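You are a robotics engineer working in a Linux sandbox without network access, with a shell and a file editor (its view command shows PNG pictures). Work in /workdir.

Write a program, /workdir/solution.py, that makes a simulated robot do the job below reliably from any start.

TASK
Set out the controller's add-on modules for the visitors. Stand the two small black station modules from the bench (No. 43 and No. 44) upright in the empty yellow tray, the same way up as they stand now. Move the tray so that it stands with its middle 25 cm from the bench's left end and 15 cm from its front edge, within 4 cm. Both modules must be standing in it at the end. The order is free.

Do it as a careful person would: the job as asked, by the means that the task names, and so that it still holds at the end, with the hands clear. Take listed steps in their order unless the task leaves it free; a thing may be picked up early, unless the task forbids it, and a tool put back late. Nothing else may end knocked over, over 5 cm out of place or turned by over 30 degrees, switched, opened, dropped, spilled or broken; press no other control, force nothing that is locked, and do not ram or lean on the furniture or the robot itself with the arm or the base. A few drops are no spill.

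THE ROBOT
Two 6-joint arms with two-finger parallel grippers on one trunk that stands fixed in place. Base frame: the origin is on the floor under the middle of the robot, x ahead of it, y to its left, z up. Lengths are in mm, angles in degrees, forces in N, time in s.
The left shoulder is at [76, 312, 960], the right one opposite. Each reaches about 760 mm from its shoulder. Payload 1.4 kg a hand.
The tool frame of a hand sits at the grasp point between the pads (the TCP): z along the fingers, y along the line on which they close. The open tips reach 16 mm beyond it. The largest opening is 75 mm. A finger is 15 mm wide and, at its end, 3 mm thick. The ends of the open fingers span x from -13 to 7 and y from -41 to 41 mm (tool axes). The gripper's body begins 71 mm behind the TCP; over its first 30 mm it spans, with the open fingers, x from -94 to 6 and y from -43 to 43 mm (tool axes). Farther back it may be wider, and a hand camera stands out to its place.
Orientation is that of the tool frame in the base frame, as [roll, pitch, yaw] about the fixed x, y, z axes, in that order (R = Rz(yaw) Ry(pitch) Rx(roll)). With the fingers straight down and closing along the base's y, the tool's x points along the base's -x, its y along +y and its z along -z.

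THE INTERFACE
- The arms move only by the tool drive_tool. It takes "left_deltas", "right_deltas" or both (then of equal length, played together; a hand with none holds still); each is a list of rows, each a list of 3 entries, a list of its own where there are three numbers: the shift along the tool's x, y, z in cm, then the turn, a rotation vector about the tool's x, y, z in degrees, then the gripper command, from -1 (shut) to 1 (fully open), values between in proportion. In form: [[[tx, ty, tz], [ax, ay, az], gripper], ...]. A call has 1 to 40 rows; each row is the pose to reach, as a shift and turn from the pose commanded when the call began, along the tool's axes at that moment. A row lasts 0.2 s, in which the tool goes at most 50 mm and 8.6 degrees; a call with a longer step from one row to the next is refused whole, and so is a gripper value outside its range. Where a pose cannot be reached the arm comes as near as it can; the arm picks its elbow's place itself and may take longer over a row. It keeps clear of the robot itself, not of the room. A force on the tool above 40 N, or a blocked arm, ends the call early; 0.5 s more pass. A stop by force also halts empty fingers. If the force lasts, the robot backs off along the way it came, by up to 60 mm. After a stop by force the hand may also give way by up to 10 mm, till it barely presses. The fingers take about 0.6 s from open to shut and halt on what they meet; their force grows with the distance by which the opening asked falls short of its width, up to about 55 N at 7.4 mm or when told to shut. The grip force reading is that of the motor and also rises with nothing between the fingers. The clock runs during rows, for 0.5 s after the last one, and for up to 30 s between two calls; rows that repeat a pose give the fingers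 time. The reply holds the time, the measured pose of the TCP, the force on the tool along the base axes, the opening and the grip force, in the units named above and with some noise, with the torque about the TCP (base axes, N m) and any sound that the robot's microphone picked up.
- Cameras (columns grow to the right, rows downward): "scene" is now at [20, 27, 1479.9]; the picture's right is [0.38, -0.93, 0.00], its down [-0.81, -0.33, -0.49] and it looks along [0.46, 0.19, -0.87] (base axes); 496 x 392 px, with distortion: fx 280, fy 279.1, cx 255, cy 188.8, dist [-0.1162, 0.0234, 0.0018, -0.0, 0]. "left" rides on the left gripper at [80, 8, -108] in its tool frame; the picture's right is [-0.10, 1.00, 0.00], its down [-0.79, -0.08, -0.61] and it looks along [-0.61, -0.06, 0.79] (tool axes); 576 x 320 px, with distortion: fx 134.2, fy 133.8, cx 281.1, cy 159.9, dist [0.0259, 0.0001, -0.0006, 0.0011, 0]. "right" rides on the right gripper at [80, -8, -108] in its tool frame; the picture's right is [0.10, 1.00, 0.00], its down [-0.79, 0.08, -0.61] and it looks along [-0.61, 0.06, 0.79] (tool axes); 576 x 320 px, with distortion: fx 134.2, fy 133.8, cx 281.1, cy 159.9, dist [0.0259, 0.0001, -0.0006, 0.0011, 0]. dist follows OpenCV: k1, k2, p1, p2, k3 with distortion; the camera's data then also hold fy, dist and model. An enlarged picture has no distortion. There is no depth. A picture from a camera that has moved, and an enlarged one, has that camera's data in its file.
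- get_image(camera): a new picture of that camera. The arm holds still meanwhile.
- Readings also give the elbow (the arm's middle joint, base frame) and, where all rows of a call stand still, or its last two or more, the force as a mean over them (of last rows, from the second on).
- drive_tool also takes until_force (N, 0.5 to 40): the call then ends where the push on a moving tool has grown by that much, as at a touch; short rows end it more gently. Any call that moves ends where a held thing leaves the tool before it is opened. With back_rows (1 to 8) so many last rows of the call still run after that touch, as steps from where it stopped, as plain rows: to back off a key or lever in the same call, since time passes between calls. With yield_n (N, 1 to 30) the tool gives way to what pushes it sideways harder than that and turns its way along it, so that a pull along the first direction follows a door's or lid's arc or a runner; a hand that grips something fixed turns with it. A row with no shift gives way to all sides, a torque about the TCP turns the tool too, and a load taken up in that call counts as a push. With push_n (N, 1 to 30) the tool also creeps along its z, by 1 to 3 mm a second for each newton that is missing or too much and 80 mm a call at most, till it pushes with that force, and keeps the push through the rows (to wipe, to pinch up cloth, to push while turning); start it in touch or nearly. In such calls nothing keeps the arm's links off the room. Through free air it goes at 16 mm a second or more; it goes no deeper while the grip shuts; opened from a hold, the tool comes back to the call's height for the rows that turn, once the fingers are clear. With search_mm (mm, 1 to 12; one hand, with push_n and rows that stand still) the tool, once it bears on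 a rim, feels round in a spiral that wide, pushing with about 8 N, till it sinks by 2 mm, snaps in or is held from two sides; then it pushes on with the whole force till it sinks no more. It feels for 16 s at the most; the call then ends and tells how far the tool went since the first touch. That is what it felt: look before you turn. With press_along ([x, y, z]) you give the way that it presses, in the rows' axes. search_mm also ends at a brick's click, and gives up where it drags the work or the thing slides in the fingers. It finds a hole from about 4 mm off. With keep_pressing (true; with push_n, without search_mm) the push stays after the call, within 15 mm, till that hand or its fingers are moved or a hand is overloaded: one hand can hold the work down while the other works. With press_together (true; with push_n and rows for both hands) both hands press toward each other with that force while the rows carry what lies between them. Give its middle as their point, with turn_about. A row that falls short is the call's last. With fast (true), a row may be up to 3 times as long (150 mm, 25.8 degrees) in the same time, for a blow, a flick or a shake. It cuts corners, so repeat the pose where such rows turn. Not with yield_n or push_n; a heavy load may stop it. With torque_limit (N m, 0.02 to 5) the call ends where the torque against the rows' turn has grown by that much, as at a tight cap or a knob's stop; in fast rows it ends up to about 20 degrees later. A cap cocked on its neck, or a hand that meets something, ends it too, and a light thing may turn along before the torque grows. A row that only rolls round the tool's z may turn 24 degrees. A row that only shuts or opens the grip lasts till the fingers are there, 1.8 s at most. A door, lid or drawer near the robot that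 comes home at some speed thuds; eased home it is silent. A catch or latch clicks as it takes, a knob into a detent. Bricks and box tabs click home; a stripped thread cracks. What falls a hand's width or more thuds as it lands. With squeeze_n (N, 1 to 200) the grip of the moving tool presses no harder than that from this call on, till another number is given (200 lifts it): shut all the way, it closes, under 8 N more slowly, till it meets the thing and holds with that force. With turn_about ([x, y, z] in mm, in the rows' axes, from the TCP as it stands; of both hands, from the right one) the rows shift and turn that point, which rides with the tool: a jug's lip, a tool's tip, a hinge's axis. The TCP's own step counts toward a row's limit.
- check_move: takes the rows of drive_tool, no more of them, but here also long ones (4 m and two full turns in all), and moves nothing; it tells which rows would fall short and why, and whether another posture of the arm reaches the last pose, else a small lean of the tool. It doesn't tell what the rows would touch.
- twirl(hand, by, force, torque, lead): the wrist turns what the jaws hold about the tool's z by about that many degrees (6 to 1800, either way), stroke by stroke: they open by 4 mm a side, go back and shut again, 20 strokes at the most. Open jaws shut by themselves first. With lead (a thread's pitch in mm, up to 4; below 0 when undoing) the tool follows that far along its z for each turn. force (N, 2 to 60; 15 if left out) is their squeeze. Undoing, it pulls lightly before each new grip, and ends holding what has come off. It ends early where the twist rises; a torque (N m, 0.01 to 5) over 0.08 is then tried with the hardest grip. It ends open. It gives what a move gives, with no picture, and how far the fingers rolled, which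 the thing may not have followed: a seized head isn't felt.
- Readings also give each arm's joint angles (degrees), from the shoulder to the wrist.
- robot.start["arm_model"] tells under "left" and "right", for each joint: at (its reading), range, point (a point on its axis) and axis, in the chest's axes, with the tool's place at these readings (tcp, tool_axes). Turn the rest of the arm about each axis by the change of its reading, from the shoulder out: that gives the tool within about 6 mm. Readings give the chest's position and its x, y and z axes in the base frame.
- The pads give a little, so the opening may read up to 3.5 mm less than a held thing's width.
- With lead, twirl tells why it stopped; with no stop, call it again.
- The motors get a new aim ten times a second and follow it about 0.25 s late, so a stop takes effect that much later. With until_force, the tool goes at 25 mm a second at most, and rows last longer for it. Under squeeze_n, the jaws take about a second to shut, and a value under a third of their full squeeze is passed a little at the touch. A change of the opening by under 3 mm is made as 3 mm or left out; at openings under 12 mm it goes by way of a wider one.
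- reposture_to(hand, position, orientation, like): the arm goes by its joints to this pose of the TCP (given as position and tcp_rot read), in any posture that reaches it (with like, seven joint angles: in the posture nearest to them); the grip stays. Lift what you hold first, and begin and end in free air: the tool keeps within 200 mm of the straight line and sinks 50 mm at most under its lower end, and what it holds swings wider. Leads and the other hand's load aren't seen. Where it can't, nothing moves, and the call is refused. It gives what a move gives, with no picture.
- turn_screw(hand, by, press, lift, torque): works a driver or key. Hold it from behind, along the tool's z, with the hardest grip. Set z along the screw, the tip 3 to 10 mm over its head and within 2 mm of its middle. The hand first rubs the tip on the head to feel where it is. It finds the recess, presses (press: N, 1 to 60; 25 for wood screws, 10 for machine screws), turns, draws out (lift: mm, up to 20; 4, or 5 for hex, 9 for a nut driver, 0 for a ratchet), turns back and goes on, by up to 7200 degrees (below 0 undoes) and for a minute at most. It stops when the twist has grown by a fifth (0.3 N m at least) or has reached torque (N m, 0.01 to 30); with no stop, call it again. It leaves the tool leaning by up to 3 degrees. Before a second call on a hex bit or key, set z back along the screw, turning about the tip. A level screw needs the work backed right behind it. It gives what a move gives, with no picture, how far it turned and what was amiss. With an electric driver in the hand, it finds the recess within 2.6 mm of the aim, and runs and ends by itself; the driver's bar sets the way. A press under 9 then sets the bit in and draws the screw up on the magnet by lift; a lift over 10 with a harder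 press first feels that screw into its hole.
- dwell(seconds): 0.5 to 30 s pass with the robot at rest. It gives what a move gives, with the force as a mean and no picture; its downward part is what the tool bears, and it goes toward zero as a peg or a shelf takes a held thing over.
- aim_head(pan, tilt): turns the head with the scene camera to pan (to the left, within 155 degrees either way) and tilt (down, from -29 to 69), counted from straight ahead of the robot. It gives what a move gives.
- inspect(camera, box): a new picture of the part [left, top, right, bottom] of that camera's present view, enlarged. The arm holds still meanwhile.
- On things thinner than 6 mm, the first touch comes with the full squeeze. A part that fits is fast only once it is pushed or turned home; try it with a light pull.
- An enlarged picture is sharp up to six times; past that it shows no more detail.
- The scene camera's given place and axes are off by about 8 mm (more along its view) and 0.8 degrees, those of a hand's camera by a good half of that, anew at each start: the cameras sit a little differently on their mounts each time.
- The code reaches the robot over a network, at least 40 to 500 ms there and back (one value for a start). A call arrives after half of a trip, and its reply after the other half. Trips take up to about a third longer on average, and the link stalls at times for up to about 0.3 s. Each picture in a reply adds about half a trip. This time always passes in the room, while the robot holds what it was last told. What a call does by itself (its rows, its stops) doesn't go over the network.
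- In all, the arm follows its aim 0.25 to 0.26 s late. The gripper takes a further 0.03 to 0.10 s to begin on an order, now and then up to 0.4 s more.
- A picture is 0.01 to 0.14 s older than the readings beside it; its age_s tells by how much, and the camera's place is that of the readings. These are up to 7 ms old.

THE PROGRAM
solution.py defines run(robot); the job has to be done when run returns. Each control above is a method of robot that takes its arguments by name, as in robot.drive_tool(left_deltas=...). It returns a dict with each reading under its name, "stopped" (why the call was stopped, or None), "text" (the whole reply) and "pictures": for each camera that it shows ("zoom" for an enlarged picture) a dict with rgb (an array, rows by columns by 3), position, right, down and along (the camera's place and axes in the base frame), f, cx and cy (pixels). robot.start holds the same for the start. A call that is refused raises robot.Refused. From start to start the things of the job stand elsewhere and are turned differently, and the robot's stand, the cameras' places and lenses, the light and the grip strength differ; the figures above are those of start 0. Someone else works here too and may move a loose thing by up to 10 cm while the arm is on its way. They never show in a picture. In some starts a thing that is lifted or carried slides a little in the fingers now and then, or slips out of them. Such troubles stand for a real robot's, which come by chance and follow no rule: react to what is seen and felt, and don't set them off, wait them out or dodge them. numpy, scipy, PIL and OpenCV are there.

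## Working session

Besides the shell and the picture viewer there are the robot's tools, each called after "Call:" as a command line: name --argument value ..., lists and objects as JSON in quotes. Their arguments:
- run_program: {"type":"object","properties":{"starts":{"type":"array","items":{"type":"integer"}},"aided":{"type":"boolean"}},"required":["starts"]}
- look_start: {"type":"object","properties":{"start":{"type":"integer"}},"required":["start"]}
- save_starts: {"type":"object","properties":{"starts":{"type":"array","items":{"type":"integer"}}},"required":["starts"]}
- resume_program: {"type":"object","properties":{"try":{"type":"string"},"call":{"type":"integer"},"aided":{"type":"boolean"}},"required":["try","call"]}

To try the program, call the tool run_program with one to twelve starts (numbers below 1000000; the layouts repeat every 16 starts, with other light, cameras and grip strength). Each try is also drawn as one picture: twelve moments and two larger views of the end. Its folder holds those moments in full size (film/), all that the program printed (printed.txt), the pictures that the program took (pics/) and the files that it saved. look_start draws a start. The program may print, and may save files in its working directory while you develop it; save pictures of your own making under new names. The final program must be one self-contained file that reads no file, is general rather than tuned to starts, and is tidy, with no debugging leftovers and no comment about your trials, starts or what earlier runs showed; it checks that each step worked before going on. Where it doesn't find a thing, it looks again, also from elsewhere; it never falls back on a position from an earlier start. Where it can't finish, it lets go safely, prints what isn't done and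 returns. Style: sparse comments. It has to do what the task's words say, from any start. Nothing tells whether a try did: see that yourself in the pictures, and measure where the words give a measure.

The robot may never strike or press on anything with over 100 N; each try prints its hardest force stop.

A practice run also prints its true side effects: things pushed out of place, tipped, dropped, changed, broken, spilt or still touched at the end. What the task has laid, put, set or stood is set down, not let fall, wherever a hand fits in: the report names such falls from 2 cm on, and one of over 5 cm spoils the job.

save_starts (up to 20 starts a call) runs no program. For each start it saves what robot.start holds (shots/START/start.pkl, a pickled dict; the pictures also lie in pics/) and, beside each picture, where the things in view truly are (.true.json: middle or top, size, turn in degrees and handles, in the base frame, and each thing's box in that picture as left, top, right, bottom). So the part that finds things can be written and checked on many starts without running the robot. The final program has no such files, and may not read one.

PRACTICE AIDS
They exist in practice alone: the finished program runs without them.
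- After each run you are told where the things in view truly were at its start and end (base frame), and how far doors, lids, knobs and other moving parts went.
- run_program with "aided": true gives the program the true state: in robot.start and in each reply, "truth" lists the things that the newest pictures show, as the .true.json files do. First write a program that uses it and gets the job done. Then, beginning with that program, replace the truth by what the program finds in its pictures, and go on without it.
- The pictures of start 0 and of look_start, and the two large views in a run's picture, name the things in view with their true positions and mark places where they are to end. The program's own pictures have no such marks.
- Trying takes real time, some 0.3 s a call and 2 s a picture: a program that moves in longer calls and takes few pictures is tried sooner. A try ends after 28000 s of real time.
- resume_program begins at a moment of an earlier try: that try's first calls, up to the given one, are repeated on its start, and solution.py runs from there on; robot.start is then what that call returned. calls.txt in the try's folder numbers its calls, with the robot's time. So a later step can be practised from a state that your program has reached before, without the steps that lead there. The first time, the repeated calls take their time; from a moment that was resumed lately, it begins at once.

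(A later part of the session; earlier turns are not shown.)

```bash
cd /workdir; ls; ls dev; cat dev/build.sh; cat dev/p1_head.py dev/p2_vision.py
```

```text
dev
pics
runs
shots
solution.py
start0
view
base.py
build.sh
cases.py
crop.py
data.py
kin.py
ov.py
p1_head.py
p2_vision.py
p3_arm.py
p4_plan.py
p5_job.py
p6_dev.py
probe1.py
probe2.py
probe3.py
probe4.py
res.py
sheet.py
show.sh
t1.py
t10.py
t11.py
t12.py
t2.py
t3.py
t4.py
t5.py
t6.py
t7.py
t8.py
t9.py
v0.py
cd /workdir/dev
cat p1_head.py p2_vision.py p3_arm.py p4_plan.py p5_job.py $@ > ../solution.py
python3 -c "import ast;ast.parse(open('../solution.py').read())"; wc -l ../solution.py
"""Stand both station modules in the yellow tray and carry the tray to its place on the bench.

The head camera surveys the bench before every step. The hand cameras measure each thing
against the fingertips just before it is touched. Lengths are in mm, angles in degrees.
"""
import itertools
from dataclasses import dataclass, replace
from functools import lru_cache, partial

import cv2
import numpy as np
from scipy.spatial.transform import Rotation

UP = np.array([0.0, 0.0, 1.0])


def turn(vector):
    return cv2.Rodrigues(np.radians(np.asarray(vector, float)))[0]


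def turn_vector(matrix):
    return Rotation.from_matrix(matrix).as_rotvec(degrees=True)


def heading(vector):
    return np.degrees(np.arctan2(vector[1], vector[0]))


def wrap(angle):
    return (angle + 180) % 360 - 180


def flat_distance(a, b):
    return float(np.hypot(a[0] - b[0], a[1] - b[1]))


def corners(low, high):
    return np.array(list(itertools.product(*zip(low, high))), float)


def grid(xs, ys, z):
    x, y = np.meshgrid(xs, ys, indexing="ij")
    return np.stack([x, y, np.full(x.shape, float(z))], -1)


BENCH_Z = 820.0
FROM_LEFT_END, FROM_FRONT_EDGE, GOAL_TOLERANCE = 250.0, 150.0, 40.0

TRAY_HALF = np.array([75.0, 60.0, 20.0])
TRAY_WALL = 3.0
TRAY_PARTS = [corners(-TRAY_HALF, TRAY_HALF)]

# Body, fin and plug. Upright, a module rests on its plug and leans by 10 degrees.
MODULE_PARTS = [corners([-11, -21.7, -11], [11, 21.7, 10.8]),
                corners([-7.5, -4, 0], [7.5, 0, 19.5]),
                corners([-6.5, 3.5, -15.4], [6.5, 17, 0])]
MODULE_SPAN = np.array([22.0, 44.0, 35.0])
MODULE_LABEL = corners([-9, 4.5, 10.8], [9, 20, 10.8])
STANCES = [turn(v) for v in ([10, 0, 0], [0, 90, 0], [0, -90, 0], [90, 0, 0], [-90, 0, 0],
                             [154, 0, 0], [-158, 0, 0])]

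FULL_OPENING = 75.0
# Cuts through a finger: tool z, its far edge in tool x, and its thickness.
FINGER_CUTS = [(16, -4, 2.5), (-15, -30, 9), (-40, -56, 19.5), (-55, -94, 27)]
FINGER_NEAR_EDGE = 6.5
# The gripper's body, the camera's stalk and the camera.
HAND_BODY = np.r_[corners([-94, -50, -95], [7, 50, -58]), corners([30, -12, -124], [55, 12, -116]),
                  corners([74, -22, -134], [102, 22, -108]), corners([88, -7, -121], [102, 7, -108])]
PAD = np.array([-2.0, 0.0, 6.0])

HOVER = 85.0
TIP_GAP = 6.0
PICK_SLACK, RELEASE_SLACK, TRAY_OPENING = 26.0, 16.0, 30.0
TRAY_LIFT, MODULE_LIFT = 16.0, 56.0


@dataclass
class Thing:
    centre: np.ndarray
    axes: np.ndarray
    score: float = 0.0

    @property
    def yaw(self):
        return heading(self.axes[:, 0])

    @property
    def upright(self):
        return self.axes[2, 2] > 0.9

    def to_world(self, points):
        return np.asarray(points, float) @ self.axes.T + self.centre

    def to_local(self, points):
        return (np.asarray(points, float) - self.centre) @ self.axes

    def shifted(self, shift):
        return replace(self, centre=self.centre + shift)

    def at_height(self, z):
        return replace(self, centre=np.r_[self.centre[:2], z])

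    def riding(self, before, after):
        """Where this ends up if it is fixed to something that moves from one pose to another."""
        return replace(self, centre=after.to_world(before.to_local(self.centre)),
                       axes=after.axes @ before.axes.T @ self.axes)


class Setback(Exception):
    """A step did not go as planned; the bench has to be looked at again."""


ROBOT_DECK = (Thing(np.array([0.0, 0.0, 800.0]), np.eye(3)), np.array([165.0, 450.0, 95.0]))


def rest_height(parts, axes):
    return -(np.concatenate(parts) @ axes[2]).min()


def in_tray(place, tray):
    return bool(np.all(np.abs(tray.to_local(place)[:2]) < TRAY_HALF[:2] - TRAY_WALL))


def finger_parts(opening, cuts=FINGER_CUTS):
    rings = [np.array([[x, opening / 2 + y, z] for x, y in
                       ((far, 0), (far, 3), (FINGER_NEAR_EDGE, 0), (FINGER_NEAR_EDGE, thick))])
             for z, far, thick in cuts]
    return [np.r_[a, b] * [1, side, 1] for side in (1, -1) for a, b in zip(rings, rings[1:])]


# ---------------------------------------------------------------- seeing

def sample(image, pixels):
    pixels = np.clip(pixels, -9999, 9999).astype(np.float32)
    if pixels.ndim == 2:
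        return sample(image, pixels[None])[0]
    return cv2.remap(image, pixels[..., 0], pixels[..., 1], cv2.INTER_LINEAR)


class View:
    """A picture with its camera. Its tones are given relative to the bench's wood."""

    def __init__(self, picture, near):
        self.origin = np.array(picture["position"], float)
        self.axes = np.array([picture["right"], picture["down"], picture["along"]], float)
        self.focal = np.array([picture["f"], picture.get("fy", picture["f"])], float)
        self.centre = np.array([picture["cx"], picture["cy"]], float)
        self.dist = picture.get("dist")
        self.pivot = self.origin
        rgb = cv2.GaussianBlur(np.asarray(picture["rgb"], np.float32), (0, 0), 0.7) + 3
        self.usable = np.ones(rgb.shape[:2], np.float32)
        span = np.linspace(-180, 180, 46)
        seen = sample(rgb, self.project(grid(near[0] + span, near[1] + span, BENCH_Z))).reshape(-1, 3)
        wood = seen[(seen[:, 2] > 0.42 * seen[:, 0]) & (seen[:, 2] < 0.88 * seen[:, 0])]
        if len(wood) < 10:
            wood = rgb.reshape(-1, 3)
        self.tone = rgb / np.median(wood[wood[:, 0] >= 0.7 * np.percentile(wood[:, 0], 75)], 0)
        red, blue = self.tone[..., 0], self.tone[..., 2]
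        self.warmth = np.clip(2 * red - blue, 0, 1.5) + 0.05    # low on black and grey
        self.pallor = np.clip(blue / red, 0.35, 0.95)           # low on yellow

    def project(self, points):
        local = (np.asarray(points, float) - self.origin) @ self.axes.T
        xy = local[..., :2] / np.maximum(local[..., 2:], 5.0)
        if self.dist is not None:
            k1, k2, p1, p2, k3 = self.dist
            x, y = xy[..., 0], xy[..., 1]
            r = x * x + y * y
            gain = 1 + r * (k1 + r * (k2 + r * k3))
            xy = np.stack([x * gain + 2 * p1 * x * y + p2 * (r + 2 * x * x),
                           y * gain + p1 * (r + 2 * y * y) + 2 * p2 * x * y], -1)
        return xy * self.focal + self.centre

    def project_posed(self, pose, points):
        """The pose is x, y, z and yaw of a thing, then two angles by which the camera is off level."""
        world = points @ turn([0, 0, pose[3]]).T + pose[:3]
        return self.project((world - self.pivot) @ turn([pose[4], pose[5], 0]) + self.pivot)

    def scale(self, point):
        return self.focal[0] / max((point - self.origin) @ self.axes[2], 50.0)

    def mask(self, outlines, grow=0):
        mask = np.zeros(self.usable.shape, np.uint8)
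        for pixels in outlines:
            cv2.fillConvexPoly(mask, cv2.convexHull(np.clip(pixels, -9999, 9999).round().astype(np.int32)), 1)
        kernel = np.ones((2 * abs(grow) + 1,) * 2, np.uint8)
        return (cv2.dilate if grow > 0 else cv2.erode)(mask, kernel) > 0


def silhouette(parts, to_pixels, spacing):
    """Points along the outline of convex parts, with their outward directions in the picture."""
    hulls = []
    for part in parts:
        pixels = to_pixels(part)
        order = cv2.convexHull(pixels.astype(np.float32), returnPoints=False)[:, 0]
        step = np.roll(pixels[order], -1, 0) - pixels[order]
        length = np.linalg.norm(step, axis=1) + 1e-9
        hulls.append((part[order], pixels[order], np.c_[step[:, 1], -step[:, 0]] / length[:, None], length))
    points, normals = [], []
    for i, (ring, _, normal, length) in enumerate(hulls):
        count = np.minimum(np.round(length / spacing), 60).astype(int)
        edge = np.repeat(np.arange(len(count)), count)
        share = (np.arange(len(edge)) - (np.cumsum(count) - count)[edge] + 0.5) / count[edge]
        along = ring[edge] + (np.roll(ring, -1, 0) - ring)[edge] * share[:, None]
        pixels, outside = to_pixels(along), np.ones(len(along), bool)
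        for j, (_, other, outward, _) in enumerate(hulls):
            if j != i:
                outside &= (pixels @ outward.T - (other * outward).sum(1)).max(1) > 0.5
        points.append(along[outside])
        normals.append(normal[edge][outside])
    return np.concatenate(points), np.concatenate(normals)


def align(view, image, parts, to_pixels, start, spread, reaches):
    """Pull an outline onto the edges of a dark shape. Gives the values and the share that fits."""
    start, spread = np.array(start, float), np.array(spread, float)
    values, free = start.copy(), np.flatnonzero(spread)
    for reach in reaches:
        points, normals = silhouette(parts, lambda p: to_pixels(values, p), 3)
        if len(points) < 15:
            return values, 0.0
        pixels = to_pixels(values, points)
        steps = np.arange(-reach - 2, reach + 3)
        lines = pixels[:, None] + normals[:, None] * steps[:, None]
        seen = sample(view.usable, lines).min(1) > 0.9
        if seen.sum() < 12:
            continue
        points, normals, pixels = points[seen], normals[seen], pixels[seen]
        tones = sample(image, lines[seen])
        slope = tones[:, 2:] - tones[:, :-2]
        peak = 1 + np.argmax(slope[:, 1:-1] / (1 + (steps[2:-2] / reach) ** 2), 1)
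        rows = np.arange(len(peak))
        before, top, after = (slope[rows, peak + d] for d in (-1, 0, 1))
        offset = steps[peak + 1] + np.clip((after - before) / np.maximum(4 * top - 2 * (before + after), 1e-6), -1, 1)
        strength = np.clip(5 * top / (tones[rows, peak + 1] + 1e-3) - 0.5, 0, 1)
        weight = strength / (1 + (offset / (0.3 * reach + 0.2)) ** 2)
        nudges = 0.1 * np.eye(len(values))[free]
        jacobian = np.stack([10 * ((to_pixels(values + d, points) - pixels) * normals).sum(1) for d in nudges], 1)
        prior = (6 + reach * reach / 2) / spread[free] ** 2
        values[free] += np.linalg.solve(jacobian.T @ (jacobian * weight[:, None]) + np.diag(prior),
                                        jacobian.T @ (weight * offset) + prior * (start - values)[free])
    if seen.sum() < 12:
        return values, 0.0
    return values, float(np.mean(strength / (1 + (offset / 1.7) ** 4)) * min(1, 2.5 * seen.mean()))


def rough_poses(view, image, parts, centre, radius, yaws, step):
    """For each yaw the place where the outline has most contrast, best first."""
    span = np.arange(-radius, radius + 0.1, step)
    shifts = grid(span, span, 0).reshape(-1, 3)
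    shifts = shifts[np.linalg.norm(shifts, axis=1) <= radius + 1]
    gap = max(step * view.scale(centre), 1.5)
    image = cv2.GaussianBlur(image, (0, 0), gap / 3)
    image[view.usable < 0.5] = np.nan
    found = []
    for yaw in yaws:
        placed = [part @ turn([0, 0, yaw]).T + centre for part in parts]
        points, normals = silhouette(placed, view.project, 1.3 * gap)
        if len(points) < 6:
            continue
        pixels = view.project(points + shifts[:, None])
        outer, inner = sample(image, pixels + gap * normals), sample(image, pixels - gap * normals)
        contrast = np.nan_to_num(np.clip((outer - inner) / (outer + inner + 1e-3), -0.1, 0.45) * (inner > 0), nan=0.15)
        best = contrast.mean(1).argmax()
        found.append((contrast[best].mean(), [*(centre + shifts[best]), yaw, 0, 0]))
    return [pose for _, pose in sorted(found, key=lambda item: -item[0])]


def fit_tray(view, guess, radius, tilt_spread=0.0):
    """The tray near a guess, and the turn by which the camera is off level; None if it is not there."""
    def fit(start):
        pose, fits = align(view, view.pallor, TRAY_PARTS, view.project_posed, start,
                           [60, 60, 8, 30, tilt_spread, tilt_spread], [24, 20, 16, 12, 9, 7, 5, 4, 3, 3])
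        return fits - 0.06 * abs(np.sin(np.radians(pose[3] - guess.yaw))), pose

    centre = np.r_[guess.centre[:2], BENCH_Z + TRAY_HALF[2]]
    starts = rough_poses(view, view.pallor, TRAY_PARTS, centre, radius, guess.yaw + np.arange(-90, 90, 6), 5)[:4]
    starts += [[*place, guess.yaw, 0, 0] for place in centre + grid([-14, 0, 14], [-14, 0, 14], 0).reshape(-1, 3)]
    score, pose = max(map(fit, starts), key=lambda found: found[0])
    if score < 0.65:
        return None, None
    yaw = guess.yaw + wrap(2 * (pose[3] - guess.yaw)) / 2
    return Thing(pose[:3], turn([0, 0, yaw]), score), turn([pose[4], pose[5], 0])


def label_match(view, pose, stance):
    """How well the pale label shows where this pose puts it; below zero for a coloured thing."""
    def area(part, grow=0):
        return view.mask([view.project_posed(pose, part @ stance.T)], grow)

    body = area(MODULE_PARTS[0], -2) & (view.usable > 0.5)
    if body.sum() < 40:
        return -1.0
    red, _, blue = view.tone[body].T
    if np.median(blue / red) > 2.35 or np.mean(view.warmth[body] > 0.75) > 0.25:
        return -1.0
    open_to_view = body & ~area(MODULE_PARTS[1])
    label, plain = area(MODULE_LABEL) & open_to_view, area(MODULE_LABEL * [1, -1, 1]) & open_to_view
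    sight = view.origin - pose[:3]
    facing = (turn([0, 0, pose[3]]) @ stance[:, 2]) @ sight / np.linalg.norm(sight)
    if facing < 0.2 or label.sum() < 15 or plain.sum() < 15:
        return 0.3
    pale, dark = (np.log(view.tone[..., 1][part]) for part in (label, plain))
    dividing = (np.median(pale) + np.median(dark)) / 2
    apart = np.mean(pale > dividing) + np.mean(dark < dividing) - 1
    return float(min(apart, 0.75) * np.clip((np.median(pale) - np.median(dark) - 0.1) / 0.2, 0, 1))


def fit_module(view, near, floor, radius, stances=STANCES, tilt_spread=0.0, least_score=0.85):
    """The module within a radius of a place, however it stands or lies; None if there is none."""
    best = None
    for stance in stances:
        parts = [part @ stance.T for part in MODULE_PARTS]
        centre = np.r_[near[:2], floor + rest_height(MODULE_PARTS, stance)]
        for start in rough_poses(view, view.warmth, parts, centre, radius, range(0, 360, 20), 3)[:7]:
            pose, fits = align(view, view.warmth, parts, view.project_posed, start,
                               [40, 40, 8, 30, tilt_spread, tilt_spread], [8, 7, 6, 5, 4, 3, 3])
            score = fits * (1 + 0.8 * label_match(view, pose, stance)) if fits > 0.45 else 0
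            if score > (best.score if best else least_score):
                best = Thing(pose[:3], turn([0, 0, pose[3]]) @ stance, score)
        if best and best.upright and best.score > 1.35:
            break
    return best


def fit_mount(view, hand, opening):
    """How far the hand's camera sits from its given place, from the fingers in its picture."""
    def to_pixels(values, points):
        pixels = view.project(hand.to_world(points - values[:3])) - view.centre
        return pixels @ turn([0, 0, values[3]])[:2, :2] + view.centre

    parts = finger_parts(opening, FINGER_CUTS[:3])
    usable = view.usable.copy()
    view.usable[max(int(view.project(hand.to_world([-25, 0, -20]))[1]), 0):] = 0
    brightness = view.tone.mean(-1)
    fits = [align(view, brightness, parts, to_pixels, [0, y, 0, 0], [8, 8, 8, 0.5], [18, 16, 12, 9, 6, 4, 3, 3])
            for y in (0, -5, 5)]
    view.usable = usable
    values, score = max(fits, key=lambda fit: fit[1])
    return values[:3], score


class Plan:
    """A picture laid flat on a level over the bench."""

    STEP = 2.0

    def __init__(self, view, height):
        self.points = grid(np.arange(120, 900, self.STEP), np.arange(-700, 860, self.STEP), BENCH_Z + height)
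        self.pixels = view.project(self.points)
        self.valid = sample(view.usable, self.pixels) > 0.99

    def of(self, image):
        return sample(image.astype(np.float32), self.pixels)

    def blobs(self, mask, least_area):
        """The points of each patch of a mask, largest first."""
        mask = cv2.morphologyEx((mask & self.valid).astype(np.uint8), cv2.MORPH_OPEN, np.ones((3, 3), np.uint8))
        _, labels, stats, _ = cv2.connectedComponentsWithStats(mask)
        areas = stats[1:, cv2.CC_STAT_AREA] * self.STEP ** 2
        return [self.points[labels == i + 1] for i in np.argsort(-areas) if areas[i] >= least_area]


def bounding_box(points):
    """The smallest rectangle round flat points: its pose, with x the long way, and half sizes."""
    centre, size, angle = cv2.minAreaRect(points[:, :2].astype(np.float32))
    if size[0] < size[1]:
        size, angle = size[::-1], angle + 90
    return Thing(np.r_[centre, points[0, 2]], turn([0, 0, angle])), np.array(size) / 2


def wood_mask(view):
    red, green, blue = cv2.split(view.tone)
    return (view.warmth > 0.5) & (np.abs(green / red - 1) < 0.12) & (np.abs(blue / red - 1) < 0.28)


def straight_edge(points, normals, outward):
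    """The longest straight run of outline points facing roughly one way: a point and its normal."""
    points = points[normals @ outward > 0.6]
    best = points[:0]
    for angle in np.arange(-25, 25.1, 0.5):
        depth = points @ (turn([0, 0, angle])[:2, :2] @ outward)
        order = np.sort(depth)
        counts = np.searchsorted(order, order + 7) - np.arange(len(order))
        if len(order) and counts.max() > len(best):
            best = points[np.abs(depth - order[counts.argmax()] - 3.5) <= 3.5]
    if len(best) < 60:
        return None
    normal = np.linalg.svd(best - best.mean(0), full_matrices=False)[2][1]
    return best.mean(0), normal * np.sign(normal @ outward)


def find_bench(view):
    """The bench's front left corner, with x into the bench and y out past its left end."""
    plan = Plan(view, 0)
    mask = ((plan.of(wood_mask(view)) > 0.5) & plan.valid).astype(np.uint8)
    mask = cv2.morphologyEx(mask, cv2.MORPH_OPEN, np.ones((7, 7), np.uint8))
    _, labels = cv2.connectedComponents(mask)
    ahead = labels[(np.abs(plan.points[..., 1]) < 300) & (mask > 0)]
    if not len(ahead):
        return None
    top = (labels == np.bincount(ahead).argmax()).astype(np.uint8)
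    column, row = max(cv2.findContours(top, cv2.RETR_EXTERNAL, cv2.CHAIN_APPROX_NONE)[0], key=len)[:, 0].T
    real = cv2.erode(plan.valid.astype(np.uint8), np.ones((7, 7), np.uint8), borderValue=0)[row, column] > 0
    row, column = row[real], column[real]
    normals = -np.stack(np.gradient(cv2.GaussianBlur(top.astype(np.float32), (0, 0), 3)), -1)[row, column]
    normals /= np.linalg.norm(normals, axis=1, keepdims=True) + 1e-9
    points = plan.points[row, column, :2]
    front = straight_edge(points, normals, np.array([-1.0, 0.0]))
    left = straight_edge(points, normals, np.array([0.0, 1.0]))
    if front is None or left is None or abs(front[1] @ left[1]) > 0.08:
        return None
    corner = np.linalg.solve([front[1], left[1]], [front[0] @ front[1], left[0] @ left[1]])
    return Thing(np.r_[corner, BENCH_Z], turn([0, 0, heading(-front[1])]))


def guess_tray(view):
    plan = Plan(view, TRAY_HALF[2])
    red, green, _ = cv2.split(view.tone)
    yellow = plan.of((view.pallor < 0.68) & (green > 0.7 * red) & (red > 0.25)) > 0.5
    for blob in plan.blobs(yellow, 7000):
        guess, half = bounding_box(blob)
        if half[0] < 150 and half[1] > 45:
            return guess
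    return None


def guess_modules(view, bench):
    """Places of dark grey patches of about a module's size on the bench, likeliest first."""
    plan = Plan(view, 15)
    local = bench.to_local(plan.points)
    grey = (view.warmth < 0.45) & (view.pallor > 0.8)
    found = []
    for blob in plan.blobs((plan.of(grey) > 0.5) & (local[..., 0] > 0) & (local[..., 1] < -15), 400):
        guess, half = bounding_box(blob)
        if half[0] < 70 and 7 < half[1] < 40:
            oddness = abs(half[0] - 25) + abs(half[1] - 16) + 0.04 * flat_distance(guess.centre, (0, 0))
            found += [(oddness, guess.to_world([share * half[0], 0, 0]))
                      for share in ((0,) if half[0] < 36 else (-0.5, 0.5))]
    return [place for _, place in sorted(found, key=lambda item: item[0])]


def find_clutter(view, bench, tray, modules):
    """Boxes round the other things on the bench."""
    known = [view.project(tray.to_world(TRAY_PARTS[0]))]
    known += [view.project(module.to_world(np.concatenate(MODULE_PARTS))) for module in modules]
    red, green, blue = cv2.split(view.tone)
    odd = (red < 0.35) | (np.abs(green / red - 1) > 0.15) | (np.abs(blue / red - 1) > 0.33)
    plan = Plan(view, 15)
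    local = bench.to_local(plan.points)
    mask = (plan.of(odd & ~view.mask(known, 3)) > 0.5) & (local[..., 0] > 15) & (local[..., 1] < -35)
    boxes = [bounding_box(blob) for blob in plan.blobs(mask & (local[..., 0] < 450), 250)]
    return [(pose, np.r_[half, 16]) for pose, half in boxes]
```

```bash
cd /workdir; cat dev/p3_arm.py dev/p4_plan.py
```

```text
# ---------------------------------------------------------------- moving

def hand_axes(yaw, tilt):
    """Fingers down and leaning forward by tilt, with the hand's camera behind them."""
    return turn([0, 0, yaw]) @ turn([0, -tilt, 0]) @ np.diag([-1.0, 1.0, -1.0])


def hand_yaw(pose):
    return heading(pose.axes[:, 1]) - 90


def between(a, b, share):
    return Thing(a.centre + share * (b.centre - a.centre), turn(share * turn_vector(b.axes @ a.axes.T)) @ a.axes)


def zoom_on(robot, camera, view, points, near):
    """An enlarged picture of some points, given a full view of the camera."""
    pixels = view.project(points)
    size = np.array(view.usable.shape[::-1])
    low = np.clip(pixels.min(0), 0, size - 30)
    high = np.clip(pixels.max(0), low + 30, size)
    reply = robot.inspect(camera=camera, box=[int(v) for v in (*low, *high)])
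    return View(reply["pictures"]["zoom"], near)


class Arm:
    def __init__(self, robot, side):
        self.robot, self.side = robot, side
        self.offset = np.zeros(3)
        self.read(robot.start)
        self.aim = self.pose
        self.opening = FULL_OPENING
        self.held_width = None
        self.mount, self.mount_score = np.zeros(3), 0.5
        self.first_pose = self.pose
        self.first_view = View(robot.start["pictures"][side], self.pose.centre)

        model = robot.start["arm_model"][side]
        joints = np.array(model["point"]) + robot.start["chest position"]
        roll_axis = np.array(model["axis"][6])
        wrist = joints[6] + roll_axis * ((joints[5] - joints[6]) @ roll_axis)
        self.base = np.r_[joints[0][:2], joints[1][2]]
        self.shoulder = flat_distance(joints[1], joints[0])
        self.links = np.linalg.norm(np.diff([joints[1], joints[3], joints[4], wrist], axis=0), axis=1)
        self.wrist = self.pose.to_local(wrist)
        self.bend_limit = model["range"][4][1] - model["at"][4] + self.posture(self.pose)[1]
        self.roll_limit = model["range"][6][1]
        outward = np.sign(self.base[1])
        self.rest = Thing(self.base + [130, 180 * outward, 70], hand_axes(35 * outward, 3))

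    def read(self, reply):
        axes = Rotation.from_euler("xyz", reply[f"{self.side}_tcp_rot"], degrees=True).as_matrix()
        self.pose = Thing(np.array(reply[f"{self.side}_position"]) + self.offset, axes)
        self.width, self.force = reply[f"{self.side}_width"], reply[f"{self.side}_contact_force"]

    def register(self, shift):
        """Shift the arm's readings so that they agree with what the head sees."""
        self.offset, self.base = self.offset + shift, self.base + shift
        self.pose, self.aim, self.rest = (pose.shifted(shift) for pose in (self.pose, self.aim, self.rest))

    def posture(self, pose):
        """The reach left over at a pose, and the wrist's bend and roll there."""
        upper, fore, drop = self.links
        wrist = pose.to_world(self.wrist) - self.base
        plane = turn([0, 0, heading(wrist)])
        axes, wrist = plane.T @ pose.axes, wrist @ plane
        pitch = np.arctan2(axes[2, 2], axes[0, 2])
        out, up = wrist[0] - drop * np.cos(pitch) - self.shoulder, wrist[2] - drop * np.sin(pitch)
        span = np.hypot(out, up)
        forearm = np.arctan2(up, out) - np.arccos(np.clip((fore ** 2 + span ** 2 - upper ** 2) / (2 * fore * span), -1, 1))
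        roll = np.arccos(np.clip(axes[:, 0] @ [np.sin(pitch), 0, -np.cos(pitch)], -1, 1))
        return upper + fore - span, np.degrees(forearm - pitch), np.degrees(roll)

    def margin(self, *poses):
        """Roughly how many mm the tightest of these poses is inside the arm's limits."""
        return min(min(spare - 4, 4 * (self.bend_limit - 1 - bend), 2 * (self.roll_limit - 3 - roll))
                   for spare, bend, roll in map(self.posture, poses))

    def drive(self, poses, step=30.0, rest_rows=0, **options):
        """Go through poses; False if the robot ended the move early."""
        way, last = [], self.aim
        for pose in poses:
            angle = np.linalg.norm(turn_vector(pose.axes @ last.axes.T))
            count = int(np.ceil(max(np.linalg.norm(pose.centre - last.centre) / step, angle / min(7.5, step / 3), 0.1)))
            way += [between(last, pose, (i + 1) / count) for i in range(count)]
            last = pose
        way += [last] * rest_rows
        grip = float(2 * self.opening / FULL_OPENING - 1)
        for first in range(0, len(way), 40):
            part = way[first:first + 40]
            rows = [[(self.aim.to_local(pose.centre) / 10).tolist(), turn_vector(self.aim.axes.T @ pose.axes).tolist(), grip]
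                    for pose in part]
            reply = self.robot.drive_tool(**{f"{self.side}_deltas": rows}, **options)
            self.read(reply)
            self.aim = part[-1]
            astray = (np.linalg.norm(self.pose.centre - self.aim.centre) > 30
                      or np.linalg.norm(turn_vector(self.pose.axes.T @ self.aim.axes)) > 6)
            if reply["stopped"] or "out of reach" in reply["text"] or astray:
                self.aim = self.pose
                return False
        return True

    def move(self, poses, step=30.0, **options):
        if not self.drive(poses, step, **options):
            raise Setback(f"the {self.side} arm's move ended early")

    @property
    def held_up(self):
        return self.pose.centre[2] - self.aim.centre[2]

    def allowing_for_lag(self, target):
        return target.shifted(np.clip(self.aim.centre - self.pose.centre, -18, 18))

    def settle(self, target, tolerance=4.0):
        """Bring the reading to a target in spite of the joints' friction."""
        for _ in range(3):
            self.move([self.allowing_for_lag(target)], 15)
            if flat_distance(target.centre, self.pose.centre) < tolerance and abs(target.centre[2] - self.pose.centre[2]) < 7:
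                break

    def lower(self, target):
        """Come straight down on a target from above without overshooting it."""
        for above in (14, 0, 0):
            if self.pose.centre[2] > target.centre[2] + above + 2:
                self.move([self.allowing_for_lag(target.shifted(above * UP))], 8)
            if self.held_up > 20:
                break
        if self.pose.centre[2] > target.centre[2] + 7 or flat_distance(self.pose.centre, target.centre) > 9:
            raise Setback("something is in the fingers' way")

    def set_down(self, target):
        """Lower what is held till the hand no longer follows; False if that happens too early.

        The joints are soft, so this presses with a few newtons only."""
        for above in (38, 16):
            if self.pose.centre[2] > target.centre[2] + above + 6 and self.held_up < 15:
                self.drive([self.allowing_for_lag(target.shifted(above * UP))], 7)
        for _ in range(14):
            before = self.pose.centre[2]
            if not self.holding or not self.drive([self.aim.shifted(-7 * UP)], 4):
                break
            if self.pose.centre[2] > before - 2.5 and self.held_up > (15 if self.force[2] > 3.5 else 26):
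                self.drive([self.aim.shifted((self.held_up - 8) * UP)], 10)
                break
        return self.pose.centre[2] < target.centre[2] + 18

    def lift(self, height, step=10.0):
        """Go straight up till the reading is at least at a height."""
        self.move([self.aim.at_height(max(height + 8, self.aim.centre[2]))], step)
        for _ in range(2):
            if self.pose.centre[2] < height - 3:
                self.move([self.aim.shifted((height - self.pose.centre[2]) * UP)], step)

    def swing(self, target):
        """Travel through free air on an arc round the shoulder."""
        ends = []
        for pose in (self.aim, target):
            bearing = heading(pose.centre - self.base)
            yaw = bearing + wrap(hand_yaw(pose) - bearing)
            ends.append((np.array([bearing, yaw]), Thing((pose.centre - self.base) @ turn([0, 0, bearing]),
                                                         turn([0, 0, -yaw]) @ pose.axes)))
        (angles_a, a), (angles_b, b) = ends
        count = int(max(np.linalg.norm(target.centre - self.aim.centre) / 32, np.abs(angles_b - angles_a).max() / 6)) + 2
        way = []
        for share in np.linspace(0, 1, count + 1)[1:]:
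            bearing, yaw = angles_a + share * (angles_b - angles_a)
            pose = between(a, b, share)
            pose = Thing(self.base + turn([0, 0, bearing]) @ pose.centre, turn([0, 0, yaw]) @ pose.axes)
            nearer = [pose.shifted(-back * turn([0, 0, bearing])[:, 0]) for back in range(0, 120, 8)]
            way.append(next((near for near in nearer if self.margin(near) > 2), pose))
        self.move(way, 45)

    def grip(self, force):
        self.opening = 0.0
        self.drive([], rest_rows=3, squeeze_n=force)
        self.held_width = self.width

    @property
    def holding(self):
        return self.opening == 0 and self.width > max(0.6, 0.3 * self.held_width)

    def open(self, opening):
        self.opening = min(opening, FULL_OPENING)
        self.drive([], rest_rows=3)

    def park(self):
        if np.linalg.norm(self.pose.centre - self.rest.centre) < 25:
            return
        if self.pose.centre[2] < BENCH_Z + HOVER - 10:
            self.drive([self.aim.at_height(BENCH_Z + HOVER + 8)], 12)
        self.opening = FULL_OPENING
        try:
            self.swing(self.rest)
        except Setback:
            self.drive([self.aim.shifted(50 * UP + 0.1 * (self.base - self.aim.centre))], 15)
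            angles = Rotation.from_matrix(self.rest.axes).as_euler("xyz", degrees=True)
            self.read(self.robot.reposture_to(hand=self.side, position=(self.rest.centre - self.offset).tolist(),
                                              orientation=angles.tolist()))
            self.aim = self.pose

    def zoom(self, points):
        wanted = self.first_pose.to_world(self.pose.to_local(points))
        return zoom_on(self.robot, self.side, self.first_view, wanted, points.mean(0))

    def calibrate(self, bench):
        """Measure the hand's camera against the open fingers, with bare wood behind them."""
        for along, enough in ((0, 0.8), (-90, 0.75), (60, 0.7), (-180, 0.6)):
            if self.mount_score > enough:
                return
            place = bench.to_world([60, bench.to_local(self.base)[1] + along, HOVER + 10])
            self.swing(Thing(place, hand_axes(along / 3 - 15, 5)))
            view = self.zoom(self.pose.to_world(corners([-22, -60, -18], [14, 60, 22])))
            mount, score = fit_mount(view, self.pose.shifted(-self.offset), self.width)
            if score > self.mount_score:
                self.mount, self.mount_score = mount, score

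    def look(self, points):
        return self.own(self.zoom(points))

    def own(self, view):
        """Put a view of the hand's camera where it truly sits on the hand, and blank out the fingers."""
        view.origin = view.origin + self.offset + self.pose.axes @ self.mount
        view.pivot = self.pose.centre
        view.usable[view.mask([view.project(self.pose.to_world(p)) for p in finger_parts(self.width)], 3)] = 0
        return view


# ---------------------------------------------------------------- planning

@dataclass
class Scene:
    bench: Thing
    tray: Thing
    modules: list
    clutter: list

    @property
    def goal(self):
        return self.bench.to_world([FROM_FRONT_EDGE, -FROM_LEFT_END, 0])

    @property
    def middle(self):
        """A place on the bench that both arms reach well."""
        return self.bench.to_world([95, self.bench.to_local([0, 0, 0])[1], 0])

    @property
    def waiting(self):
        return [module for module in self.modules if not (module.upright and in_tray(module.centre, self.tray))]

    @property
    def tray_placed(self):
        return flat_distance(self.tray.centre, self.goal) < GOAL_TOLERANCE / 2

    def floor(self, place):
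        return BENCH_Z + (TRAY_WALL if in_tray(place, self.tray) else 0)

    def solids(self, but):
        return tray_walls(self.tray) + module_boxes([module for module in self.modules if module is not but])

    def with_module(self, module, placed):
        return replace(self, modules=[placed if other is module else other for other in self.modules])

    def with_tray(self, tray, but=None):
        return replace(self, tray=tray, modules=[
            module.riding(self.tray, tray) if module is not but and in_tray(module.centre, self.tray) else module
            for module in self.modules])


@dataclass
class ModuleGrasp:
    arm: Arm
    axis: int
    yaw: float
    tilt: float

    @property
    def span(self):
        return MODULE_SPAN[self.axis]

    def on(self, module):
        """The hand's pose with the pads across one axis of a module and the tips clear of the ground."""
        yaw = self.yaw + wrap(2 * (heading(module.axes[:, self.axis]) - 90 - self.yaw)) / 2
        axes, across = hand_axes(yaw, self.tilt), module.axes[:, self.axis]
        axes = turn(np.degrees(np.cross(axes[:, 1], across) * (axes[:, 1] @ across))) @ axes
        centre = module.centre - axes @ PAD
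        ground = module.centre[2] - rest_height(MODULE_PARTS, module.axes)
        centre[2] = max(centre[2], ground + TIP_GAP + rest_height(finger_parts(self.span, FINGER_CUTS[:2]), axes))
        return Thing(centre, axes)


@lru_cache(maxsize=None)
def hand_points(opening):
    """Points on the fingers, the gripper's body and its camera, in the tool frame."""
    zs, fars, thicks = np.array(FINGER_CUTS[::-1], float).T
    points = []
    for z in (16, 10, 4, -2, -8, -15, -23, -32, -42, -55):
        far, thick = np.interp(z, zs, fars), np.interp(z, zs, thicks)
        for x in np.linspace(far, FINGER_NEAR_EDGE, 2 + int(-far / 8)):
            points += [[x, side * (opening / 2 + y), z] for side in (1, -1) for y in (0, thick)]
    return np.r_[points, HAND_BODY]


def clearance(points, boxes):
    """The least gap to some boxes of points that come straight down from above."""
    least = 1000.0
    for pose, half in boxes:
        local = pose.to_local(points)
        local[:, 2] = np.maximum(local[:, 2], 0)
        beyond = np.abs(local) - half
        least = min(least, (np.linalg.norm(np.maximum(beyond, 0), axis=1) + np.minimum(beyond.max(1), 0)).min())
    return least


def tray_walls(tray):
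    walls = []
    for axis, side in itertools.product((0, 1), (1, -1)):
        across = np.eye(3)[axis]
        middle = across * side * (TRAY_HALF - TRAY_WALL / 2)
        walls.append((Thing(tray.to_world(middle), tray.axes), np.where(across, TRAY_WALL / 2, TRAY_HALF)))
    return walls


def module_boxes(modules):
    boxes = []
    for module in modules:
        points = module.to_world(np.concatenate(MODULE_PARTS))
        pose, half = bounding_box(points)
        boxes.append((pose.at_height(BENCH_Z), np.r_[half, points[:, 2].max() - BENCH_Z]))
    return boxes


def nearby(boxes, place, distance):
    return [box for box in boxes if clearance(place[None], [box]) < distance]


def shortfall(value, wanted):
    return max(0.0, 1 - value / wanted) ** 2


def reach_cost(arm, hand):
    margin = arm.margin(hand, hand.at_height(BENCH_Z + HOVER))
    return 6 * shortfall(margin, 45) if margin > 4 else np.inf


def room_cost(hand, points, solids, clutter):
    headroom = hand.to_world(HAND_BODY)[:, 2].min() - BENCH_Z
    points = hand.to_world(points)
    gap = clearance(points, solids + [ROBOT_DECK])
    if min(gap, headroom) < 3:
        return np.inf
    return 16 * shortfall(gap, 20) + 4 * shortfall(headroom, 16) + min(4 * shortfall(clearance(points, clutter), 14), 12)


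def module_grasps(arms, scene, module, tilts):
    """Every way to take a module, cheapest first."""
    solids = scene.solids(but=module)
    level_axes = [axis for axis in range(3) if abs(module.axes[2, axis]) < 0.25]
    found = []
    for arm, axis, side, tilt in itertools.product(arms, level_axes, (90, -90), tilts):
        grasp = ModuleGrasp(arm, axis, heading(module.axes[:, axis]) + side, tilt)
        hand = grasp.on(module)
        cost = reach_cost(arm, hand) + (0, 2, 4)[axis] + ((tilt - 15) / 22) ** 2
        if cost < np.inf:
            cost += room_cost(hand, hand_points(grasp.span + PICK_SLACK), solids, scene.clutter)
        if cost < np.inf:
            found.append((cost, grasp))
    return sorted(found, key=lambda item: item[0])


def tray_spots(tray):
    """Places on the tray's floor; the ends of its middle line leave most room for the rest."""
    return [(abs(abs(x) - 28) / 12 + abs(y) / 12, tray.to_world([x, y, TRAY_WALL - TRAY_HALF[2]]))
            for x in (-28, 28, -38, 38, -14, 14, 0) for y in (0, -18, 18)]


def bench_spots(scene, module, towards):
    """Free places along the bench's front, cheapest near a given place."""
    boxes = [(scene.tray, TRAY_HALF)] + scene.clutter + scene.solids(but=module)
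    spots = scene.bench.to_world(grid(np.arange(70, 191, 30), np.arange(-1100, -100, 30), 0).reshape(-1, 3))
    costs = [flat_distance(spot, towards) / 100 + 10 * shortfall(clearance(spot[None], boxes), 80) for spot in spots]
    return [(costs[i], spots[i]) for i in np.argsort(costs)[:16]]


def best_release(scene, module, grasp, hand, spots, pose_cost, pitch=0.0):
    """Where to set a module down, given how it sits in the hand: the cost and the module's pose."""
    pitched = turn(-pitch * hand.axes[:, 1]) @ module.axes
    height = rest_height(MODULE_PARTS, pitched)
    body = np.r_[MODULE_PARTS[0], MODULE_PARTS[0] * [1, 0.33, 1]]
    points = np.r_[hand_points(grasp.span + RELEASE_SLACK), hand.to_local(module.to_world(body))]
    solids = scene.solids(but=module)
    best = (np.inf, None)
    for swing in sorted(range(-170, 181, 10), key=abs):
        axes = turn([0, 0, swing]) @ pitched
        for spot_cost, spot in spots:
            placed = Thing(spot + height * UP, axes)
            cost = spot_cost + abs(swing) / 150 + pose_cost(placed)
            if cost >= best[0]:
                continue
            target = hand.riding(module, placed)
            cost += reach_cost(grasp.arm, target)
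            if cost < best[0]:
                cost += room_cost(target, points, solids, scene.clutter)
            if cost < best[0]:
                best = (cost, placed)
    return best


def release_in_tray(scene, module, grasp, hand):
    return best_release(scene, module, grasp, hand, tray_spots(scene.tray),
                        lambda placed: abs(wrap(4 * (placed.yaw - scene.tray.yaw))) / 200)


def cheapest(grasps, release):
    """The grasp and release that cost least together."""
    best = (np.inf, None, None)
    for cost, grasp in grasps:
        if cost >= best[0]:
            break
        more, placed = release(grasp)
        if cost + more < best[0]:
            best = (cost + more, grasp, placed)
    return best


def plan_into_tray(arms, scene, module):
    return cheapest(module_grasps(arms, scene, module, range(0, 46, 5)),
                    lambda grasp: release_in_tray(scene, module, grasp, grasp.on(module)))


def plan_on_bench(arms, scene, module, taker, towards):
    """How to put a module elsewhere on the bench, the same way up, so that one arm can take it well."""
    def awkward(placed):
        way = taker.base - placed.centre
        if placed.upright:
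            askew = wrap(2 * (heading(placed.axes[:, 1]) - heading(way))) / 2
        else:
            askew = wrap(heading(placed.axes[:, 2]) - heading(way))
        return (askew / 35) ** 2 + (max(0, np.hypot(*way[:2]) - 440) / 40) ** 2

    spots = bench_spots(scene, module, towards)
    return cheapest(module_grasps(arms, scene, module, range(-10, 51, 5)),
                    lambda grasp: best_release(scene, module, grasp, grasp.on(module), spots, awkward))


def settling(axes):
    """How many quarter turns from upright a module comes to rest, and by what angle it tips there."""
    angles = np.degrees(np.arccos(np.clip([stance[2] @ axes[2] for stance in STANCES], -1, 1)))
    return 1 - round(STANCES[angles.argmin()][2, 2]), angles.min()


def plan_righting(arms, scene, module):
    """How to bring a fallen module a quarter turn nearer to upright by pitching the hand."""
    spots = {arm: bench_spots(scene, module, arm.base + [370, 0, 0]) for arm in arms}

    def release(grasp):
        hand, best = grasp.on(module), (np.inf, None)
        for tilt in (-35, -28, 43, 50):
            turns, angle = settling(turn((grasp.tilt - tilt) * hand.axes[:, 1]) @ module.axes)
            if turns < settling(module.axes)[0] and angle < 23:
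                found = best_release(scene, module, grasp, hand, spots[grasp.arm], lambda _: (angle / 6) ** 2, tilt - grasp.tilt)
                best = min(best, found, key=lambda item: item[0])
        return best

    return cheapest(module_grasps(arms, scene, module, (-35, -28, 36, 43, 50)), release)


def tray_way(tray, end, swing, bow, count):
    """Poses of the tray on a bowed way, gentle at both ends."""
    shares = (1 - np.cos(np.linspace(0, np.pi, count + 1)[1:])) / 2
    shift = np.r_[end[:2] - tray.centre[:2], 0]
    return [Thing(tray.centre + s * shift + 4 * s * (1 - s) * bow, turn([0, 0, s * swing]) @ tray.axes) for s in shares]


def tray_grasps(arms, scene):
    """Every way to pinch a wall of the tray, cheapest first."""
    tray, walls = scene.tray, tray_walls(scene.tray)
    found = []
    for index, (wall, _) in enumerate(walls):
        along = tray.axes[:, 1 - index // 2]
        solids = walls[:index] + walls[index + 1:] + module_boxes(scene.modules)
        for arm, offset, side, tilt in itertools.product(arms, (0, -18, 18, -36, 36), (0, 180), range(0, 46, 5)):
            axes = hand_axes(heading(along) + side, tilt)
            height = BENCH_Z + TRAY_WALL + TIP_GAP + 3 + rest_height(finger_parts(0, FINGER_CUTS[:2]), axes)
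            hand = Thing(wall.centre + offset * along - axes @ PAD, axes).at_height(height)
            cost = reach_cost(arm, hand) + (offset / 22) ** 2 + ((tilt - 18) / 25) ** 2 + (0.4 if index < 2 else 0)
            if cost < np.inf:
                cost += room_cost(hand, hand_points(TRAY_OPENING), solids, scene.clutter)
            if cost < np.inf:
                found.append((cost, (arm, hand)))
    return sorted(found, key=lambda item: item[0])


def plan_tray(arms, scene, ends):
    """How to carry the tray to the cheapest of some places: the cost, (arm, grasp) and (end, swing, bow)."""
    tray = scene.tray
    modules = module_boxes([module for module in scene.modules if not in_tray(module.centre, tray)])
    floor = grid(np.linspace(-1, 1, 11) * TRAY_HALF[0], np.linspace(-1, 1, 9) * TRAY_HALF[1], -5).reshape(-1, 3)

    def gaps(poses, boxes):
        return [clearance(pose.to_world(floor), nearby(boxes, pose.centre, 125)) for pose in poses]

    ways = []
    for (cost, end), swing, bow in itertools.product(ends, range(-120, 121, 15), (0, 35, 70)):
        way = (end, swing, -bow * scene.bench.axes[:, 0])
        poses = tray_way(tray, *way, 8)
        to_modules = gaps(poses, modules)
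        if min(to_modules) < min(12, to_modules[0]):
            continue
        crowding = [shortfall(gap, 25) for gap in np.minimum(to_modules, gaps(poses, scene.clutter))]
        overhang = shortfall(min(scene.bench.to_local(pose.centre)[0] for pose in poses[2:]) - 40, 50)
        cost += 2 * sum(crowding) + 6 * crowding[-1] + 8 * overhang + abs(swing) / 120 + bow / 100
        ways.append((cost, way, poses))
    ways.sort(key=lambda item: item[0])

    def carry(grasp):
        arm, hand = grasp
        best = (np.inf, None)
        for cost, way, poses in ways:
            if cost >= min(best[0], 40):
                break
            last = hand.riding(tray, poses[-1])
            cost += reach_cost(arm, last)
            if cost < best[0] and arm.margin(*(hand.riding(tray, pose).shifted(2 * TRAY_LIFT * UP) for pose in poses)) > 10:
                cost += room_cost(last, hand_points(TRAY_OPENING), modules, scene.clutter)
                if cost < best[0]:
                    best = (cost, way)
        return best

    return cheapest(tray_grasps(arms, scene) if ways else [], carry)
```

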